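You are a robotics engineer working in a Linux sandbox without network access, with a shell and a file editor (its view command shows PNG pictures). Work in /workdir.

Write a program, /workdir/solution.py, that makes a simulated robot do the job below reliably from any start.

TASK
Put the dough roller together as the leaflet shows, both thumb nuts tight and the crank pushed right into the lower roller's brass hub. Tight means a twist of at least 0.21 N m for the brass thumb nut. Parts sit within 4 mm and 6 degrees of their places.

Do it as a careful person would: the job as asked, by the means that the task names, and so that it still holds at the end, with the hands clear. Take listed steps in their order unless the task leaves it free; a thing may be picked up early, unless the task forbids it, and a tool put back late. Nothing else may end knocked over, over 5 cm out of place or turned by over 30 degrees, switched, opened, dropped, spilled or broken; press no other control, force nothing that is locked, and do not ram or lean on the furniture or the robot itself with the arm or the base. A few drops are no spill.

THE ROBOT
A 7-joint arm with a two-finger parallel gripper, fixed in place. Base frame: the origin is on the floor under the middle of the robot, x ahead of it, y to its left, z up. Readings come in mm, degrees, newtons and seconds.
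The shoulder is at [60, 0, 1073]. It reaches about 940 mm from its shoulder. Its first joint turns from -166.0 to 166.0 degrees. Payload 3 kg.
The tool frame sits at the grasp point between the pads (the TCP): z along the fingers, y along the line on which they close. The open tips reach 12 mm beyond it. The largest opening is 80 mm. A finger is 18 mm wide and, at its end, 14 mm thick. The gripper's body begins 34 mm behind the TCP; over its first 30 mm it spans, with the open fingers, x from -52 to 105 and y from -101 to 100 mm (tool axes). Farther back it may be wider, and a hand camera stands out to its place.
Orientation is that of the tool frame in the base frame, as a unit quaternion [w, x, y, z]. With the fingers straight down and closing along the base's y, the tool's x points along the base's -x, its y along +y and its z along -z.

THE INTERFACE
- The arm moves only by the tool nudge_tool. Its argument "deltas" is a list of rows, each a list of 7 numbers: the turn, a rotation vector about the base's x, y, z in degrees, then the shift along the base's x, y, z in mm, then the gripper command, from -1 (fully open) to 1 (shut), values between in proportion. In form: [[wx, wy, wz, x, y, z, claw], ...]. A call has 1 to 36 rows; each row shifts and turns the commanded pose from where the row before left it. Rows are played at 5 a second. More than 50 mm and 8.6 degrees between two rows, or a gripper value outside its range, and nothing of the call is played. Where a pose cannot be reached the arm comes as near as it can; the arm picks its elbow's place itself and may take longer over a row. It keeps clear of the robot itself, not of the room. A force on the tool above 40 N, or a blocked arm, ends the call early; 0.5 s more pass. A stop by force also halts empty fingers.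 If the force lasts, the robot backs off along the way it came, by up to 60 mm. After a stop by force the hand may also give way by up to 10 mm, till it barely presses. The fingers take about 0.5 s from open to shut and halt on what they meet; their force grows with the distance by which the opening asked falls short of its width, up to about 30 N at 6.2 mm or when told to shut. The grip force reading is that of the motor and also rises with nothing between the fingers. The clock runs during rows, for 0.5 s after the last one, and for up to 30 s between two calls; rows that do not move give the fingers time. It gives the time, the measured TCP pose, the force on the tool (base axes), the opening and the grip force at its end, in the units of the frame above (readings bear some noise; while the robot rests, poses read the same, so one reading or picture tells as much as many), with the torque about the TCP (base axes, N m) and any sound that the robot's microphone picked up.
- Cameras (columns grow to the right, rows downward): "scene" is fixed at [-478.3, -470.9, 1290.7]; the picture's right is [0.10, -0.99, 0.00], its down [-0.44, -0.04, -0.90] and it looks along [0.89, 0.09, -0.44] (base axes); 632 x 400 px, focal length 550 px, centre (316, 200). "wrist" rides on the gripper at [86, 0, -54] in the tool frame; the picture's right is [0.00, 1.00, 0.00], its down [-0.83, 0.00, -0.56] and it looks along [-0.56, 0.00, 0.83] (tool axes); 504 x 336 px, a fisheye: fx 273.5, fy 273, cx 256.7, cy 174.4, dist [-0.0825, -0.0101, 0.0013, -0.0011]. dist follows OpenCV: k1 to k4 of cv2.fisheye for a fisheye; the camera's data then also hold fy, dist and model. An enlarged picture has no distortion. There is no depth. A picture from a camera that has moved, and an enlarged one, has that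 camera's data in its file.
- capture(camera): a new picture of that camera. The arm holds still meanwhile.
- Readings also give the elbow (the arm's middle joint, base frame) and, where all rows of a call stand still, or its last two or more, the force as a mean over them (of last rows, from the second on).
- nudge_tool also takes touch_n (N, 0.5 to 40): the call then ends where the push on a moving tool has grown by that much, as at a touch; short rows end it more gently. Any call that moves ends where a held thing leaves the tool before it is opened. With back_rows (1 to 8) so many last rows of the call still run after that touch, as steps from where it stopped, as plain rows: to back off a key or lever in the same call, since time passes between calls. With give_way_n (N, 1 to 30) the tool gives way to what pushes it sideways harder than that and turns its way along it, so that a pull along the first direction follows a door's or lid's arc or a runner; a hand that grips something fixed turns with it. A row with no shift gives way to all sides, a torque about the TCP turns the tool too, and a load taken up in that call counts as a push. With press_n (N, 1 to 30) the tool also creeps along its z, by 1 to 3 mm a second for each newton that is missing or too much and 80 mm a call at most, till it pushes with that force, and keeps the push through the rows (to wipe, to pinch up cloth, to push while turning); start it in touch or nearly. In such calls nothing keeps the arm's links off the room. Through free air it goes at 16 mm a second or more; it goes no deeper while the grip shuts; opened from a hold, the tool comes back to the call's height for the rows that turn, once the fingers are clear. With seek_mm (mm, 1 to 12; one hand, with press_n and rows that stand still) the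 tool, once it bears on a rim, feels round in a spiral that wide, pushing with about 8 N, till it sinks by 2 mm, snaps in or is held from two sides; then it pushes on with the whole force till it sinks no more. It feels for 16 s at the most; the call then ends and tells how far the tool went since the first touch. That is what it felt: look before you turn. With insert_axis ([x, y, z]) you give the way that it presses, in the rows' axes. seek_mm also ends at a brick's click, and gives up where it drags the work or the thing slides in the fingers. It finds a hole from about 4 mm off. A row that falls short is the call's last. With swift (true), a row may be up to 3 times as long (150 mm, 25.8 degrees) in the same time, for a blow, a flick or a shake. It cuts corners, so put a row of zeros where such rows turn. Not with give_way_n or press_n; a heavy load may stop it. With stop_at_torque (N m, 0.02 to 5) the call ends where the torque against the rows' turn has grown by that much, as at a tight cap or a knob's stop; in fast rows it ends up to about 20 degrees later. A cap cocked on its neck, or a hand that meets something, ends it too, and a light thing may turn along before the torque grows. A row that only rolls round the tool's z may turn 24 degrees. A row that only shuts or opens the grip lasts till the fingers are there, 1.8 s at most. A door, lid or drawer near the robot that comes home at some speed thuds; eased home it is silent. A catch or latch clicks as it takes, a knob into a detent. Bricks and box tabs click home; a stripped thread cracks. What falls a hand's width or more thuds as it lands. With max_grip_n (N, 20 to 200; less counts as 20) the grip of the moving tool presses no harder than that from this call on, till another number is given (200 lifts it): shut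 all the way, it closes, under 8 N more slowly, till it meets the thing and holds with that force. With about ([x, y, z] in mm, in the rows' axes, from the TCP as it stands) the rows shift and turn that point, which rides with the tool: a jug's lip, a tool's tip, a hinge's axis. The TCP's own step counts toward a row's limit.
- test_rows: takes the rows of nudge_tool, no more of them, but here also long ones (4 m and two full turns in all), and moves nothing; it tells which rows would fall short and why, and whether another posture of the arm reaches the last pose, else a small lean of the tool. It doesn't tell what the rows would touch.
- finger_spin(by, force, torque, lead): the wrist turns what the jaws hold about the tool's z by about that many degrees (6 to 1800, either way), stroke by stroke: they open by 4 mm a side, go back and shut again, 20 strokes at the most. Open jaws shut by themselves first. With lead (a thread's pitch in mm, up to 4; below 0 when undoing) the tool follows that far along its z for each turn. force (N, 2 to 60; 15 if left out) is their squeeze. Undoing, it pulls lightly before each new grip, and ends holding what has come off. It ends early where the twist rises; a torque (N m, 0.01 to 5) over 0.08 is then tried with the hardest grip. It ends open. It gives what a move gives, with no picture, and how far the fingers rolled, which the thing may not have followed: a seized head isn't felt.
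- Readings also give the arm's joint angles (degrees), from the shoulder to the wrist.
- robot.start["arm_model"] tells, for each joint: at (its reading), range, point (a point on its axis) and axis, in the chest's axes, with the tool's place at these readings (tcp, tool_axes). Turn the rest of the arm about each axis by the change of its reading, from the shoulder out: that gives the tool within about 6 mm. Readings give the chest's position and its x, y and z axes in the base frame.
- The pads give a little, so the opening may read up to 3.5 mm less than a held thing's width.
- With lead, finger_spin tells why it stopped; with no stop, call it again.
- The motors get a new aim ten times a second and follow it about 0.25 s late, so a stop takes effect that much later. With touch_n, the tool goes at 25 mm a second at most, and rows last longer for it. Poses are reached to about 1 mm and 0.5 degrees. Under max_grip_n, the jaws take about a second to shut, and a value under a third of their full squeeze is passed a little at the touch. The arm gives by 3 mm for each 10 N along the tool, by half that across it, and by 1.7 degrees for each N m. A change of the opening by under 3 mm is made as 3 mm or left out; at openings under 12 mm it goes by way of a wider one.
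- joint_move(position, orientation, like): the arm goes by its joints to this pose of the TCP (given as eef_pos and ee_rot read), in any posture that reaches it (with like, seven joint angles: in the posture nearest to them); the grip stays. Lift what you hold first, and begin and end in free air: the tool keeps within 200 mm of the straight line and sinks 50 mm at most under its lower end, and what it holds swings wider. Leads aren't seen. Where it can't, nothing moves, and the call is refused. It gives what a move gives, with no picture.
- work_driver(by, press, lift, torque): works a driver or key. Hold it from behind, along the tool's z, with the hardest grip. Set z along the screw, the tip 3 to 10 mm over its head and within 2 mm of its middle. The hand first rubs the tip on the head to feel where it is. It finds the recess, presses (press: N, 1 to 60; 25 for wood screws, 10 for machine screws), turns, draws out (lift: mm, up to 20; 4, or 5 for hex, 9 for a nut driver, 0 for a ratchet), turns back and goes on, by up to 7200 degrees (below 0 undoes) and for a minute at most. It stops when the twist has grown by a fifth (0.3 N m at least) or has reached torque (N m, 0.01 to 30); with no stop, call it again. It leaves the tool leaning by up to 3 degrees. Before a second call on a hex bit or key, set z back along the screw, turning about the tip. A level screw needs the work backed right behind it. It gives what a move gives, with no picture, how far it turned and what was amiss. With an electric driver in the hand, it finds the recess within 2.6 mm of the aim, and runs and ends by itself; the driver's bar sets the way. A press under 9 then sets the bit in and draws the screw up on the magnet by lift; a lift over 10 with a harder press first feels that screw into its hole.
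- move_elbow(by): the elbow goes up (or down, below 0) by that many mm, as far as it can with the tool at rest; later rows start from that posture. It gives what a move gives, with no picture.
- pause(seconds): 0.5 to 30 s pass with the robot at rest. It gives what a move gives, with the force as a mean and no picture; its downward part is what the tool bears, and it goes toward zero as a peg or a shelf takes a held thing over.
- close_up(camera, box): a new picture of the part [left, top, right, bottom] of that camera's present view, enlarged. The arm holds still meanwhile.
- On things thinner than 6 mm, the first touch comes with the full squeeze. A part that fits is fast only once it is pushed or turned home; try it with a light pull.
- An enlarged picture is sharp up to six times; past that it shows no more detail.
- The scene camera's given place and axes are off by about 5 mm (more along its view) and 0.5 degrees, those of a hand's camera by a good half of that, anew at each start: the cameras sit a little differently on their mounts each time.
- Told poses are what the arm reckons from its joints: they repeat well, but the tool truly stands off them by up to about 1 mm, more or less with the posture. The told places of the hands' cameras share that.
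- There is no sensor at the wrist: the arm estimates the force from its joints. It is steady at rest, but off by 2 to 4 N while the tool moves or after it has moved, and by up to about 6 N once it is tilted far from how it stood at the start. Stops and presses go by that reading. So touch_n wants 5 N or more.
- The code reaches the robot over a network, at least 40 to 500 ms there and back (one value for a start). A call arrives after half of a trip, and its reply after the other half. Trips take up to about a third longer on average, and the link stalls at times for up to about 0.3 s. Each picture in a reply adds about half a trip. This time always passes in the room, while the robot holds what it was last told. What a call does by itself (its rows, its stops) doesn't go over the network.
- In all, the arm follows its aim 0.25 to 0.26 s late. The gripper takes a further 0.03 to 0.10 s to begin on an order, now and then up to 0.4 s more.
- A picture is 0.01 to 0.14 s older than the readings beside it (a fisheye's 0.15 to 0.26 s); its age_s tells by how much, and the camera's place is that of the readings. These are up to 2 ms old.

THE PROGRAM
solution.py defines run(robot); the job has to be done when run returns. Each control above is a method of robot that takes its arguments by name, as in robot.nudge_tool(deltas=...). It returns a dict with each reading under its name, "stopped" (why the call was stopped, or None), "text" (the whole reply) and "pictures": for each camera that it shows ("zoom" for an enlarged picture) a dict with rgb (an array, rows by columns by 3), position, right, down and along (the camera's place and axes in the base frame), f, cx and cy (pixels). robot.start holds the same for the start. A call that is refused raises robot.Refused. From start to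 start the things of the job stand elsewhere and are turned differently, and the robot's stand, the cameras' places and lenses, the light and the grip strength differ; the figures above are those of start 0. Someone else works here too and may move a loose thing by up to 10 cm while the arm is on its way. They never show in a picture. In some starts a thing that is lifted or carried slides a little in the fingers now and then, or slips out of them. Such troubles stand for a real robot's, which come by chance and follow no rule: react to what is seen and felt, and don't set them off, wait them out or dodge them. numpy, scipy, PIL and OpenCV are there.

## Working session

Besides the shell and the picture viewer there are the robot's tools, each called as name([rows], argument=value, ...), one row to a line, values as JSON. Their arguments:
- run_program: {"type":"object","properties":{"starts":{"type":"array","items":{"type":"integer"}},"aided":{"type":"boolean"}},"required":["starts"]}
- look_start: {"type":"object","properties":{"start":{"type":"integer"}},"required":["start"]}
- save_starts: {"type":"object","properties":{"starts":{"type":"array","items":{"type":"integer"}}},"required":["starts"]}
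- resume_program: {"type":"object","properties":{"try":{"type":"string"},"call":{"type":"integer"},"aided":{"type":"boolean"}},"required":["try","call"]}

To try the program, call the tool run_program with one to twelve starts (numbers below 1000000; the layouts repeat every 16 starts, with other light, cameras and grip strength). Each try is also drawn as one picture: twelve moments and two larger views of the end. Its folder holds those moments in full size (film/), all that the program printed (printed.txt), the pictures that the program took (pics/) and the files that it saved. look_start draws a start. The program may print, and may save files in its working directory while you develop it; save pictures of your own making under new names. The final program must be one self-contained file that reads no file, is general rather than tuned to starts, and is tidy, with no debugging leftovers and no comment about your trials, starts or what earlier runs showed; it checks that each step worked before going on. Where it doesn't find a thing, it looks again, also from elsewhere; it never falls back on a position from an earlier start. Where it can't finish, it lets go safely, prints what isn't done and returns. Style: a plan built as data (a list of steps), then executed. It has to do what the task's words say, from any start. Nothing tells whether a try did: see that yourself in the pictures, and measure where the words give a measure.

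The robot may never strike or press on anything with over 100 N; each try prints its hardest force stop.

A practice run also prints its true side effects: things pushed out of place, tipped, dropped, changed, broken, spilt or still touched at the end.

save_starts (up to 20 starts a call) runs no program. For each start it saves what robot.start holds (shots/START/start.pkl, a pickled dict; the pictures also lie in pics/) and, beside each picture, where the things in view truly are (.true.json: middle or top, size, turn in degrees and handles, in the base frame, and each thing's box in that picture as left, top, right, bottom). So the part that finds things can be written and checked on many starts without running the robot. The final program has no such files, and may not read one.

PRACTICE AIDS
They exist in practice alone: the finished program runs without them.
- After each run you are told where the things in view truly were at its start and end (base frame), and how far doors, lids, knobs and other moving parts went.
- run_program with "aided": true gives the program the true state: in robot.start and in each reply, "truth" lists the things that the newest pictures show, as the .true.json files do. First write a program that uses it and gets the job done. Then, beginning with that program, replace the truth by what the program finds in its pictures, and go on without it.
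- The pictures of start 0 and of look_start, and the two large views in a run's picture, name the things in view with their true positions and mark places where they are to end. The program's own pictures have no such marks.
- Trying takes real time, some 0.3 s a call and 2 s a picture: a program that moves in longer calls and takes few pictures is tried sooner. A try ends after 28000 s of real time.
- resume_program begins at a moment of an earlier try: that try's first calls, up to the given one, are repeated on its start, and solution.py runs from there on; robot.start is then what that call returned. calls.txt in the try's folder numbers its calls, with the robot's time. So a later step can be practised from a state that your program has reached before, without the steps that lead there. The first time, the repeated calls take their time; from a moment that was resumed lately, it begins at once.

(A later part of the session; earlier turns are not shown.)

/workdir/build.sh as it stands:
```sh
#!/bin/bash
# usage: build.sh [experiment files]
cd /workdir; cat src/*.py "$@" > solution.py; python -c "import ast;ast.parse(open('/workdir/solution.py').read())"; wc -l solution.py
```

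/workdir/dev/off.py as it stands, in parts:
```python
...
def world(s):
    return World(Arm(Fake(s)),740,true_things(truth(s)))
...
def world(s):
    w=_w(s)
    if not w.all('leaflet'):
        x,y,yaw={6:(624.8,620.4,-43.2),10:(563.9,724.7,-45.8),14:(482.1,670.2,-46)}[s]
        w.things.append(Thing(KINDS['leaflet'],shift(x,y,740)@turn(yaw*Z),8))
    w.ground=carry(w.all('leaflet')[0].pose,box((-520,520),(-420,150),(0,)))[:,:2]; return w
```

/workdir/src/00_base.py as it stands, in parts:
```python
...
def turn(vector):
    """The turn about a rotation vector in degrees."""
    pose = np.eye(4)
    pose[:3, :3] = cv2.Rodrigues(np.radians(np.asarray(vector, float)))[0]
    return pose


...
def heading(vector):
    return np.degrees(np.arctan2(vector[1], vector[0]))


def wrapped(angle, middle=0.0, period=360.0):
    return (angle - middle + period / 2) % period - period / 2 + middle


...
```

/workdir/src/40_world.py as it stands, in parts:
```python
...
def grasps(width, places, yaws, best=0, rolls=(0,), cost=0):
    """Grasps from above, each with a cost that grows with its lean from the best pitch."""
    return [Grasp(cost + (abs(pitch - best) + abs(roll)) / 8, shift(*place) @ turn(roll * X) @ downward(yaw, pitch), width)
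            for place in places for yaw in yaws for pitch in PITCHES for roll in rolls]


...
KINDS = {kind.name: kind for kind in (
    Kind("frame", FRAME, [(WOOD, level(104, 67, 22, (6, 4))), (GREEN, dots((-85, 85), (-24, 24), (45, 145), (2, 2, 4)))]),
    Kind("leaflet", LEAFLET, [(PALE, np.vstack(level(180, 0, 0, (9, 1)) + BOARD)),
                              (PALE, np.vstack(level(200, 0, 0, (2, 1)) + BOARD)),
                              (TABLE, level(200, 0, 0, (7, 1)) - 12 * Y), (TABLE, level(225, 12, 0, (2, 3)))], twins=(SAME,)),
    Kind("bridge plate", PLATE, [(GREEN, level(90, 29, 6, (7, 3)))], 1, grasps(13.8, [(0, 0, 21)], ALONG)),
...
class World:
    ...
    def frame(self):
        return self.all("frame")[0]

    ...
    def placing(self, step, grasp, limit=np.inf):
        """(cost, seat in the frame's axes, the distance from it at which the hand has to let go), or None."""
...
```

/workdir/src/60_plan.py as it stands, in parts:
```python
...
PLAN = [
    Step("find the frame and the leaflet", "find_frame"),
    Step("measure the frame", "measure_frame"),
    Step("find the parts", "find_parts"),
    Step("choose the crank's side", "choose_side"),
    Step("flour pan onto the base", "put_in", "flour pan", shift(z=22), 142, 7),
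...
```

```bash
cd /workdir; ls runs/017_start1 runs/016_start1 runs/019_start1 | grep -v jpg | tr '\n' ' '; for r in 016 017; do echo == $r; cut -c1-230 runs/${r}_start1/log.txt | head -70; done; echo; cut -c1-200 runs/019_start1/log.txt | head -60
```

```text
runs/016_start1: calls.txt film film.png log.txt pics printed.txt solution.py  runs/017_start1: calls.txt film film.png log.txt pics printed.txt solution.py  runs/019_start1: calls.txt film film.png log.txt pics printed.txt solution.py == 016
nut [440.12  13.59 739.79  -0.     0.01   2.14] 1.0 130
at nut t 380.1 p [440.4, 14.2, 756.4] F [-0.6, 0.4, 0.7] T [0.05, -0.12, -0.07] gap 43.8 0.0 J [ 13  21  -5 155  25   4 -19] 
shut t 381.5 p [440.4, 14.2, 756.2] F [-0.9, 0.9, 0.9] T [0.02, -0.07, -0.12] gap 29.0 36.2 J [ 13  21  -5 155  25   4 -19] 
lifted t 384.5 p [439.7, 14.4, 785.8] F [0.1, 1.0, 1.2] T [-0.14, 0.03, -0.12] gap 29.0 35.8 J [ 20  14 -13 158  20   9 -15] 
hand change [-0.4   0.34  0.24 -0.04  0.05  0.  ] 0.97 108
hand change [-0.22 -0.02  0.22 -0.01  0.17 -0.  ] 0.98 108
frame change [ 0.58 -0.24 -0.01  0.02 -0.01  0.11] 0.26 500
 above [-0.12 -0.26 17.24  0.03  0.18  0.44]
 t 399.0 p [489.3, 360.9, 940.2] F [-0.3, -0.2, -0.9] T [0.07, -0.06, -0.02] gap 29.0 35.8 J [ 49  12  -9 124   2  44 -10] 
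 down [ 0.64 -0.02  7.34 -0.02  0.07  0.34]
 t 400.8 p [489.6, 361.6, 930.3] F [-0.7, 0.4, 2.2] T [-0.1, -0.05, 0.14] gap 28.8 35.5 J [ 48  13  -8 124   3  43 -10] stopped in row 5: the force on the tool changed by as much a
spin 1800 0.08 1010.0 7 None [0.04, -0.06, 0.01] real 71 []
SHORT t 465.6 p [492.2, 356.8, 935.7] F [3.4, -3.8, -5.8] T [-0.23, 0.03, 0.02] gap 27.8 35.8 J [ 39  13   1 123  -1  45 102] stopped in row 3: the force on the tool passed its limit at 
height [-0.06  0.06 -0.37 -0.08 -0.04 -0.  ] 0.3020584
    {'centre': [492.0, 357.0, 919.0], 'yaw': 83.0, 'tilt': 0, 'foot_top_z': [910.0, 927.0]}
    {'centre': [406.0, 379.0, 913.0], 'yaw': -32.0, 'tilt': 0, 'foot_top_z': [901.0, 925.0]}
SHORT t 468.3 p [498.5, 338.4, 990.4] F [1.6, -0.1, 1.3] T [0.06, 0.2, 0.12] gap 0.0 27.7 J [ 37   6   0 123  -1  51  96] stopped in row 3: the held thing left the tool; the commande
nut [507.   -19.   740.     0.     0.    -2.42] 0.0 0
at nut t 478.9 p [507.0, -19.4, 755.9] F [0.7, 0.8, 1.8] T [-0.06, 0.05, 0.05] gap 43.8 0.0 J [  2  25  -3 144   6  10  -5] 
shut t 480.2 p [506.9, -19.4, 755.8] F [1.4, 1.1, 2.7] T [-0.06, 0.18, 0.06] gap 29.2 36.4 J [  2  25  -3 145   6  10  -5] 
lifted t 483.0 p [506.8, -18.9, 785.9] F [-0.1, 1.2, 0.8] T [0.06, 0.01, -0.1] gap 29.2 35.9 J [  3  20  -4 146   5  14  -4] 
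hand change [-0.75 -0.64  0.44 -0.01  0.01  0.  ] 0.98 110
hand change [-0.18 -0.04  0.12  0.03  0.06 -0.  ] 0.99 108
frame change [ 0.21  0.69  0.   -0.01 -0.   -0.13] 0.21 467
 above [ 0.27  0.18 17.33  0.01 -0.25 -0.13]
 t 495.1 p [315.8, 402.3, 939.7] F [-0.3, -0.6, 1.4] T [0.15, 0.06, 0.04] gap 29.2 35.5 J [ 33  -1  25 141   0  39   9] 
 down [-0.02  0.63 15.62  0.05 -0.15 -0.13]
 t 496.4 p [315.3, 402.4, 938.0] F [-0.2, -0.3, 3.4] T [0.05, 0.09, 0.06] gap 29.0 36.3 J [ 33   0  25 141   0  39   9] stopped in row 3: the force on the tool changed by as much a
spin 1800 0.08 90.0 2 the grip shut on nothing [0.05, -0.1, 0.05] real 22 ['heard: thud']
height [-0.01  0.04  0.64 -0.03  0.01 -0.  ] 0.15437678
    {'centre': [493.0, 353.0, 919.0], 'yaw': 83.0, 'tilt': 0, 'foot_top_z': [910.0, 927.0]}
    {'centre': [406.0, 378.0, 913.0], 'yaw': -32.0, 'tilt': 0, 'foot_top_z': [901.0, 925.0]}
height [ 0.03 -0.02  2.59  0.02  0.01 -0.  ] 0.15544912
spin 720 0.1 0.0 0 the jaws are shut, and hold nothing [0.05, 0.16, -0.13] real 4 []
    {'centre': [493.0, 353.0, 919.0], 'yaw': 86.0, 'tilt': 0, 'foot_top_z': [910.0, 927.0]}
    {'centre': [406.0, 378.0, 913.0], 'yaw': -32.0, 'tilt': 0, 'foot_top_z': [901.0, 925.0]}
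height [-0.   -0.01  0.76 -0.    0.01 -0.  ] 0.15130553
spin 720 0.3 0.0 0 the jaws are shut, and hold nothing [-0.03, 0.38, 0.06] real 3 []
    {'centre': [493.0, 353.0, 919.0], 'yaw': 86.0, 'tilt': 0, 'foot_top_z': [910.0, 927.0]}
    {'centre': [406.0, 378.0, 913.0], 'yaw': -32.0, 'tilt': 0, 'foot_top_z': [901.0, 925.0]}
height [ 0.03  0.15  2.56 -0.08  0.03 -0.  ] 0.18190643
spin 720 0.3 0.0 0 the jaws are shut, and hold nothing [0.03, 0.01, -0.05] real 2 []
    {'centre': [493.0, 353.0, 919.0], 'yaw': 85.0, 'tilt': 0, 'foot_top_z': [910.0, 927.0]}
    {'centre': [406.0, 378.0, 913.0], 'yaw': -32.0, 'tilt': 0, 'foot_top_z': [901.0, 925.0]}
height [-0.01  0.01  0.56 -0.   -0.   -0.  ] 0.17236742
spin 720 0.3 0.0 0 the jaws are shut, and hold nothing [-0.12, 0.29, -0.05] real 3 []
    {'centre': [493.0, 353.0, 919.0], 'yaw': 85.0, 'tilt': 0, 'foot_top_z': [910.0, 927.0]}
    {'centre': [406.0, 378.0, 913.0], 'yaw': -32.0, 'tilt': 0, 'foot_top_z': [901.0, 925.0]}
height [ 0.02  0.05  2.74 -0.02  0.02 -0.  ] 0.17315646
height [-0.01  0.01  1.02 -0.03 -0.02 -0.  ] 0.14359578
 t 577.0 p [532.5, 305.3, 912.8] F [-1.0, -0.3, 1.5] T [0.15, -0.21, -0.17] gap 80.0 0.0 J [  16   18   15  120    6   48 -123] 
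 t 579.5 p [572.6, 281.9, 918.6] F [-0.8, -0.1, 3.2] T [-0.05, -0.13, -0.07] gap 80.0 0.1 J [   9   26   15  106   15   64 -134] 
== 017
nut [439.88  13.55 739.77  -0.     0.02   2.14] 1.0 130
at nut t 383.2 p [440.8, 13.7, 756.0] F [0.6, 1.0, 4.4] T [-0.11, 0.1, 0.11] gap 43.8 0.2 J [ 14  21  -6 155  25   5 -19] 
shut t 384.6 p [440.6, 13.8, 755.6] F [0.6, 0.5, 1.7] T [-0.03, 0.11, 0.01] gap 28.8 36.4 J [ 14  21  -6 155  25   5 -19] 
lifted t 387.4 p [439.8, 14.1, 785.5] F [-0.5, 0.6, -2.1] T [0.02, -0.09, -0.22] gap 28.8 36.0 J [ 20  14 -13 157  20   9 -15] 
hand change [-0.92 -0.06  0.06 -0.02 -0.03 -0.  ] 0.97 107
hand change [-0.09  0.03  0.13 -0.02  0.25 -0.  ] 0.99 107
frame change [ 0.3  -0.3  -0.01  0.01 -0.01  0.07] 0.26 500
 above [-0.03  0.22 17.09  0.12 -0.21  0.09]
 t 397.2 p [489.0, 361.2, 939.2] F [0.2, -1.5, 1.1] T [0.09, -0.02, 0.04] gap 28.8 36.2 J [ 49  12  -9 124   3  44 -10] 
 down [ 0.05  0.16  7.19  0.12 -0.21  0.2 ]
 t 399.1 p [489.1, 361.2, 929.3] F [0.3, 0.1, 2.3] T [-0.06, 0.04, 0.15] gap 28.5 36.2 J [ 49  13  -9 124   3  42 -11] stopped in row 5: the force on the tool changed by as much a
spin 900 0.08 831.0 8 None [-0.07, 0.22, 0.07] real 73 []
spin 900 0.08 900.0 8 None [0.21, 0.13, 0.07] real 128 []
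spin 108.26452463704459 0.08 108.0 2 None [-0.04, 0.22, 0.07] real 39 []
height [ 0.03 -0.34  0.49  0.16  0.02 -0.  ] 0.97401464
    {'centre': [489.0, 361.0, 916.0], 'yaw': -26.0, 'tilt': 0, 'foot_top_z': [908.0, 925.0]}
    {'centre': [403.0, 381.0, 913.0], 'yaw': -31.0, 'tilt': 0, 'foot_top_z': [901.0, 925.0]}
nut [507.43 -19.24 739.78   0.     0.02  -2.32] 1.0 130
at nut t 560.9 p [507.3, -19.2, 755.9] F [0.3, 0.1, 2.3] T [-0.04, -0.03, 0.16] gap 44.5 0.1 J [  1  25  -2 144   5  11  -3] 
shut t 562.3 p [507.3, -19.2, 755.9] F [-0.4, -0.2, 2.1] T [0.08, -0.06, 0.08] gap 29.2 36.0 J [  1  25  -2 144   5  11  -3] 
lifted t 565.2 p [507.4, -19.1, 785.7] F [0.3, -0.2, -0.7] T [0.0, 0.07, -0.19] gap 29.2 36.3 J [  2  20  -3 146   4  15  -3] 
hand change [-0.68 -0.23  0.22  0.03 -0.04  0.  ] 0.96 109
hand change [-0.1  -0.03  0.09  0.04  0.1  -0.  ] 0.99 109
frame change [ 1.44 -0.14  0.14  0.   -0.02  0.06] 0.46 459
 above [ 0.49 -0.32 17.55 -0.1  -0.02 -0.23]
 t 579.3 p [316.4, 402.3, 940.0] F [2.0, -0.4, 1.3] T [0.11, 0.17, -0.02] gap 29.2 36.3 J [ 32   0  26 141   0  40  10] 
 down [ 0.67 -0.01  7.65  0.   -0.06 -0.23]
 t 581.1 p [316.3, 402.6, 930.1] F [-0.4, -0.2, 2.1] T [0.08, -0.08, -0.01] gap 29.2 36.2 J [ 32   1  26 141  -1  38  11] stopped in row 5: the force on the tool changed by as much a
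spin 900 0.08 900.0 6 None [0.0, -0.03, -0.02] real 67 []
spin 900 0.08 681.0 8 None [-0.16, 0.11, -0.02] real 85 []
spin 391.87102297190404 0.08 392.0 4 None [-0.26, 0.09, -0.05] real 51 []
height [-0.12 -0.38  0.26  0.11 -0.15 -0.  ] 0.99020714
    {'centre': [489.0, 361.0, 916.0], 'yaw': -25.0, 'tilt': 0, 'foot_top_z': [908.0, 925.0]}
    {'centre': [316.0, 402.0, 916.0], 'yaw': -87.0, 'tilt': 0, 'foot_top_z': [907.0, 924.0]}
    {'centre': [403.0, 381.0, 913.0], 'yaw': -30.0, 'tilt': 0, 'foot_top_z': [901.0, 925.0]}
height [-0.05 -0.05  0.31  0.07 -0.06 -0.  ] 0.9678313
spin 720 0.1 362.0 6 the twist at the wrist rose to the torque asked for [0.03, 0.12, -0.11] real 88 []
    {'centre': [489.0, 361.0, 915.0], 'yaw': -38.0, 'tilt': 0, 'foot_top_z': [906.0, 923.0]}
    {'centre': [316.0, 402.0, 916.0], 'yaw': -87.0, 'tilt': 0, 'foot_top_z': [907.0, 924.0]}
    {'centre': [403.0, 382.0, 913.0], 'yaw': -30.0, 'tilt': 1, 'foot_top_z': [900.0, 926.0]}
height [-0.13 -0.47  0.23  0.14 -0.16 -0.  ] 0.9913915
spin 720 0.3 235.0 3 the twist at the wrist rose to the torque asked for [-0.13, 0.06, 0.01] real 52 []
    {'centre': [489.0, 361.0, 915.0], 'yaw': -37.0, 'tilt': 0, 'foot_top_z': [906.0, 923.0]}
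    {'centre': [316.0, 402.0, 915.0], 'yaw': 72.0, 'tilt': 0, 'foot_top_z': [907.0, 924.0]}
    {'centre': [403.0, 381.0, 913.0], 'yaw': -30.0, 'tilt': 0, 'foot_top_z': [900.0, 925.0]}
height [-0.12 -0.21 -1.33  0.13 -0.13 -0.  ] 0.959656
spin 720 0.3 12.0 2 the twist at the wrist rose to the torque asked for [0.03, -0.19, -0.06] real 21 []
    {'centre': [489.0, 361.0, 915.0], 'yaw': -44.0, 'tilt': 0, 'foot_top_z': [906.0, 923.0]}
    {'centre': [316.0, 402.0, 915.0], 'yaw': 72.0, 'tilt': 0, 'foot_top_z': [907.0, 924.0]}
    {'centre': [403.0, 381.0, 913.0], 'yaw': -30.0, 'tilt': 0, 'foot_top_z': [900.0, 925.0]}
height [-0.19 -0.48 -0.36  0.17 -0.21 -0.  ] 0.9495487
spin 720 0.3 12.0 2 the twist at the wrist rose to the torque asked for [0.13, 0.09, 0.1] real 21 []
    {'centre': [489.0, 361.0, 915.0], 'yaw': -44.0, 'tilt': 0, 'foot_top_z': [906.0, 923.0]}
    {'centre': [316.0, 402.0, 915.0], 'yaw': 71.0, 'tilt': 0, 'foot_top_z': [907.0, 924.0]}
    {'centre': [403.0, 381.0, 913.0], 'yaw': -30.0, 'tilt': 0, 'foot_top_z': [900.0, 925.0]}
height [-0.14 -0.11 -1.04  0.09 -0.16 -0.  ] 0.96186113
height [-0.17 -0.43 -0.55  0.15 -0.18 -0.  ] 0.9452861
 t 877.1 p [533.1, 306.1, 912.9] F [1.2, 0.5, 1.7] T [-0.15, 0.15, 0.1] gap 80.0 0.0 J [  15   18   17  120    5   48 -122] 
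 t 879.4 p [573.5, 282.2, 918.8] F [0.1, 0.3, 1.4] T [-0.06, -0.06, 0.03] gap 80.0 0.1 J [   8   26   17  106   15   64 -134] 

 t 376.0 p [536.2, 288.7, 907.8] F [-0.8, 0.1, 1.2] T [-0.11, -0.11, -0.06] gap 79.8 0.1 J [  42   18  -15  120   31   52 -125] 
 t 379.6 p [549.7, 311.5, 907.6] F [-0.2, 0.7, 1.6] T [0.07, -0.1, 0.08] gap 79.8 0.1 J [  40   26  -12  106   19   66 -152] 
socket [  0.64   0.16  -0.57 -12.13   0.03   0.1 ] 0.9540969
crank [322.76 194.41 748.02   0.01  -0.02 -66.74] 0.79 482
at crank t 390.3 p [392.8, 167.8, 753.6] F [0.3, -0.7, 1.2] T [0.08, 0.07, 0.1] gap 36.2 0.1 J [ 32  20  -2 157  14   3 -97] 
shut t 391.6 p [392.7, 167.9, 753.6] F [0.8, -0.4, 1.9] T [0.04, 0.1, 0.08] gap 14.8 35.9 J [ 32  20  -2 157  14   2 -97] 
lifted t 394.5 p [392.9, 168.1, 783.7] F [0.4, 0.4, -1.1] T [-0.04, -0.03, -0.2] gap 14.8 36.0 J [ 36  14  -6 159  11   8 -95] 
hand change [-1.04 -0.04  0.33  1.13 -1.65 -0.3 ] 0.9 249
hand change [ 0.08 -0.02 -0.09  0.06  0.57  0.07] 0.89 250
try 1 0 0 [-9.29  0.69  0.41  0.26 -0.02  0.25] F [ 1.32  0.39 -0.33] T [ 0.13  0.09 -0.06]  []
try -1 0 0 [-9.75 -0.52  0.16 -0.07 -0.09  0.13] F [ 0.8   1.47 -0.19] T [ 0.32  0.02 -0.06]  []
try 0 1 0 [-8.73  0.14  0.62  0.05 -0.05  0.02] F [ 1.57 -0.86  0.63] T [ 0.38 -0.03 -0.22]  []
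try 0 -1 0 [-10.11   0.14  -0.3   -0.09   0.03   0.03] F [ 0.76 -0.97  1.12] T [ 0.14  0.13 -0.21]  []
try 1.6 0 0 [-9.24  0.73 -0.39 -0.07 -0.09  0.13] F [ 2.5  -0.81  1.36] T [0.25 0.36 0.05]  []
try 0 1.6 0 [-8.84  0.46  0.85  0.22 -0.24  0.  ] F [ 2.17  0.64 -0.78] T [ 0.23 -0.   -0.  ]  []
try 0 0 5 [-10.31   0.03   0.48   4.79   0.1   -0.53] F [1.19 0.17 0.86] T [ 0.12  0.16 -0.12]  []
try 0 0 -9 [-4.94 -0.14  0.24 -8.54  0.08  0.43] F [1.09 0.8  1.5 ] T [-0.07 -0.   -0.02] stopped in row 7: the force on the tool changed by []
touch [-17.19   0.07   0.65  -0.32  -0.02  -0.12] F [ 1.26 -0.92  0.62] T [ 0.17  0.07 -0.03]  []
in [-18.66   0.07   0.42  -0.43  -0.05  -0.13] F [0.95 0.05 0.55] T [ 0.    0.03 -0.08]  []
in [-19.79   0.14   0.77  -0.32  -0.02  -0.12] F [ 1.59  1.58 -0.85] T [-0.   -0.01 -0.11]  []
in [-22.31   0.38   0.31  -0.32  -0.02  -0.12] F [ 0.73  0.05 -0.17] T [ 0.17  0.1  -0.11]  []
in [-22.89  -0.48   0.53  -0.32  -0.02  -0.12] F [ 1.92  1.03 -2.34] T [ 0.23  0.05 -0.02]  []
in [-25.    -0.39   0.32  -0.43  -0.05  -0.13] F [ 1.34 -0.03  0.23] T [0.11 0.13 0.02]  []
in [-25.59  -0.24   0.69  -0.32  -0.02  -0.12] F [ 0.73  0.56 -0.78] T [0.16 0.03 0.09]  []
in [-26.94  -0.33   0.7   -0.46   0.04   0.13] F [ 2.37  0.94 -0.79] T [-0.   -0.03  0.23]  []
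in [-27.14  -0.52   0.67  -0.32  -0.05   0.24] F [ 4.86  1.31 -2.06] T [ 0.12 -0.25  0.33]  []
in [-27.25  -0.55   0.59  -0.33  -0.08   0.46] F [ 7.14  1.14 -1.45] T [ 0.07 -0.15  0.41]  []
in [-27.77  -0.33   0.49  -0.3   -0.18   0.34] F [ 9.78  2.91 -1.65] T [ 0.13 -0.16  0.43]  []
out [-27.63  -0.28   0.53  -0.44  -0.11   0.46] F [ 7.89  0.63 -1.36] T [ 0.12 -0.14  0.42]  []
out [-27.6   -0.22   0.65  -0.47   0.01   0.36] F [ 6.03  0.14 -1.03] T [ 0.05 -0.15  0.36]  []
out [-27.58   0.07   0.67  -0.33  -0.03  -0.01] F [ 2.46 -0.39 -2.73] T [ 0.17 -0.16  0.18]  []
out [-26.42   0.03   0.44  -0.32  -0.02  -0.12] F [ 0.65 -0.76 -1.6 ] T [ 0.1  -0.07  0.11]  []
out [-24.48  -0.11   0.41  -0.32  -0.02  -0.12] F [-0.17  1.11 -1.38] T [-0.17 -0.11  0.04]  []
out [-23.73  -0.15   0.77  -0.43  -0.04  -0.24] F [-0.41  0.11 -1.44] T [-0.06 -0.06  0.04]  []
out [-21.87  -0.24   0.59  -0.32  -0.02  -0.12] F [-0.63  0.11 -0.45] T [-0.1  -0.03  0.03]  []
out [-20.48  -0.22   0.49  -0.32  -0.02  -0.12] F [-1.37  1.31 -0.96] T [-0.25 -0.12  0.02]  []
out [-19.08  -0.39   0.35  -0.46   0.06  -0.12] F [-1.89  0.59  0.3 ] T [-0.21 -0.19 -0.11]  []
out [-16.75  -0.5    0.63  -0.32  -0.02  -0.12] F [-0.53 -0.07 -0.45] T [-0.03 -0.08 -0.17]  []
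out [-15.55  -0.37   0.76  -0.46   0.06  -0.12] F [-1.23  0.99 -0.27] T [-0.14 -0.18 -0.08]  []
out [-14.24  -0.4    0.66  -0.46   0.06  -0.12] F [-2.08 -0.3  -0.8 ] T [ 0.02 -0.22  0.01]  []
hard [-27.79  -0.33   0.61  -0.03  -0.23   0.37] F [13.5   6.14 -0.82] T [ 0.16 -0.21  0.23]  []
time_s: 508.1
eef_pos: [560.3, 352.0, 824.1]
ee_rot: [0.116, 0.96, -0.256, -0.02]
ft_force: [14.6, -1.8, -2.1]
wrist_torque: [0.06, -0.22, 0.27]
finger_gap: 15.0
grip_force: 35.9
joint angles: [43.9, 36.5, -8.0, 102.8, -2.1, 53.0, -111.7]
elbow: [250.9, 167.8, 1279.0]
joints allow a turn about the tool's z of: [260.0, -130.0]
chest position: [0.5, -0.1, 1073.2]
chest axes: [[1.0, 0.0, -0.0004], [0
out [-27.68  -0.35   0.69  -0.16  -0.26   0.33] F [10.5   4.58 -0.97] T [ 0.17 -0.18  0.15]  []
out [-27.65  -0.26   0.59  -0.15  -0.25   0.22] F [ 8.52  4.2  -0.78] T [ 0.13 -0.15  0.07]  []
out [-27.57  -0.31   0.9   -0.32  -0.04   0.13] F [ 6.79  3.56 -0.72] T [ 0.14 -0.12 -0.02]  []
out [-27.62  -0.81   0.98  -0.32  -0.02  -0.12] F [ 2.9   2.22 -0.29] T [ 0.12 -0.06 -0.14]  []
out [-26.18  -0.8    1.    -0.47   0.05  -0.  ] F [ 0.54  0.41 -0.07] T [ 0.15 -0.07 -0.17]  []
out [-25.43  -0.64   0.72  -0.47   0.05  -0.  ] F [-0.04  0.57 -0.63] T [-0.05 -0.09 -0.26]  []
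out [-23.27  -0.74   0.6   -0.47   0.05  -0.  ] F [-1.52 -0.8   0.65] T [ 0.01 -0.17 -0.24]  []
```

```bash
cd /workdir; ./build.sh; cd dev; python - <<'E'
from off import *
allp=[]
for s in range(16):
    w=world(s); sh=w.arm.shoulder; b0=heading(w.frame.middle-sh)
    L=[(t.kind.name,wrapped(heading(t.middle-sh)-b0),np.hypot(*(t.middle-sh)[:2])) for t in w.things]
    P=[l for l in L if l[0] not in ('leaflet',)]
    print(s,len(L),'frame b %.0f r %.0f'%(b0,np.hypot(*(w.frame.middle-sh)[:2])),'rel b %.0f..%.0f'%(min(l[1] for l in P),max(l[1] for l in P)),'r %.0f..%.0f'%(min(l[2] for l in P),max(l[2] for l in P)), [ '%s %.0f %.0f'%(l[0][-4:],l[1],l[2]) for l in P if abs(l[1])>38])
    for flip in (0,1):
        F=w.frame.pose; w.frame.pose=F@turn(180*flip*Z)
        fx=replace(w,things=[t for t in w.things if not t.kind.grasps]); out=[]
        for roll in range(-45,45,10):
            c=[fx.placing(replace(PLAN[-1],seat=PLAN[-1].seat@turn(roll*X)),g) for g in KINDS['crank'].grasps[:44:2]]
            out.append(sum(x is not None for x in c))
        print('     flip',flip,out); w.frame.pose=F
E
```

```text
1429 solution.py
0 16 frame b -43 r 571 rel b -38..35 r 357..686 []
     flip 0 [12, 19, 20, 20, 20, 4, 4, 4, 4]
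     flip 1 [10, 8, 20, 20, 20, 4, 4, 4, 4]
1 16 frame b 48 r 513 rel b -51..42 r 320..671 ['lock 42 414', ' nut -46 380', ' nut -51 447']
     flip 0 [2, 0, 0, 18, 20, 4, 4, 4, 4]
     flip 1 [10, 2, 16, 20, 20, 4, 4, 4, 4]
2 16 frame b 57 r 646 rel b -39..28 r 476..848 [' nut -39 537']
     flip 0 [10, 0, 20, 20, 20, 4, 4, 4, 4]
     flip 1 [6, 15, 14, 16, 20, 4, 4, 2, 2]
3 16 frame b 53 r 543 rel b -48..40 r 390..711 ['lock 40 567', ' nut -48 551']
     flip 0 [0, 21, 20, 20, 20, 4, 4, 4, 4]
     flip 1 [10, 6, 16, 18, 20, 4, 4, 4, 4]
4 16 frame b 58 r 626 rel b -45..37 r 428..811 [' nut -45 606']
     flip 0 [5, 21, 20, 20, 20, 4, 4, 4, 4]
     flip 1 [0, 12, 12, 12, 14, 2, 0, 0, 0]
5 16 frame b 55 r 469 rel b -52..39 r 316..740 ['lock 39 442', ' nut -45 553', ' nut -52 580']
     flip 0 [16, 21, 20, 20, 20, 4, 4, 4, 4]
     flip 1 [10, 2, 12, 16, 18, 4, 4, 4, 4]
6 16 frame b 47 r 587 rel b -34..40 r 471..837 ['lock 40 685']
     flip 0 [4, 14, 18, 18, 18, 2, 2, 2, 2]
     flip 1 [11, 9, 8, 9, 18, 2, 2, 2, 2]
7 16 frame b 51 r 461 rel b -54..41 r 321..656 [' pad 41 562', ' nut -45 464', ' nut -54 538']
     flip 0 [16, 21, 20, 20, 20, 4, 4, 4, 4]
     flip 1 [10, 2, 12, 12, 18, 4, 4, 4, 4]
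8 16 frame b 50 r 579 rel b -40..25 r 420..772 [' nut -40 515', ' nut -39 668']
     flip 0 [10, 12, 18, 18, 20, 4, 4, 4, 4]
     flip 1 [13, 21, 20, 20, 20, 4, 4, 4, 4]
9 16 frame b 8 r 592 rel b -44..39 r 408..779 [' pad 39 664', ' nut -44 583']
     flip 0 [16, 21, 20, 20, 20, 4, 4, 4, 4]
     flip 1 [7, 12, 12, 12, 14, 2, 2, 1, 0]
10 16 frame b 48 r 576 rel b -45..36 r 508..808 [' nut -45 617']
     flip 0 [11, 9, 8, 12, 18, 2, 2, 2, 2]
     flip 1 [16, 19, 18, 18, 18, 2, 2, 2, 2]
11 16 frame b 47 r 643 rel b -32..40 r 436..771 ['lock 40 619']
     flip 0 [0, 0, 0, 0, 0, 0, 0, 0, 0]
     flip 1 [11, 9, 8, 16, 18, 4, 2, 2, 2]
12 16 frame b 55 r 683 rel b -42..32 r 440..822 [' nut -42 548']
     flip 0 [10, 0, 2, 20, 20, 4, 4, 4, 4]
     flip 1 [9, 13, 12, 14, 16, 0, 2, 2, 0]
13 16 frame b 48 r 697 rel b -27..36 r 489..844 []
     flip 0 [11, 9, 10, 20, 20, 4, 2, 4, 4]
     flip 1 [0, 0, 0, 0, 0, 0, 0, 0, 0]
14 16 frame b 62 r 534 rel b -56..34 r 443..799 ['late -41 686', ' nut -46 443', ' nut -56 533']
     flip 0 [10, 3, 8, 18, 18, 4, 4, 4, 4]
     flip 1 [14, 19, 18, 18, 18, 2, 4, 4, 4]
15 16 frame b 14 r 455 rel b -53..33 r 324..764 [' nut -44 375', ' nut -53 382']
     flip 0 [11, 9, 8, 8, 12, 0, 0, 0, 2]
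     flip 1 [4, 0, 20, 20, 20, 4, 4, 2, 2]
```

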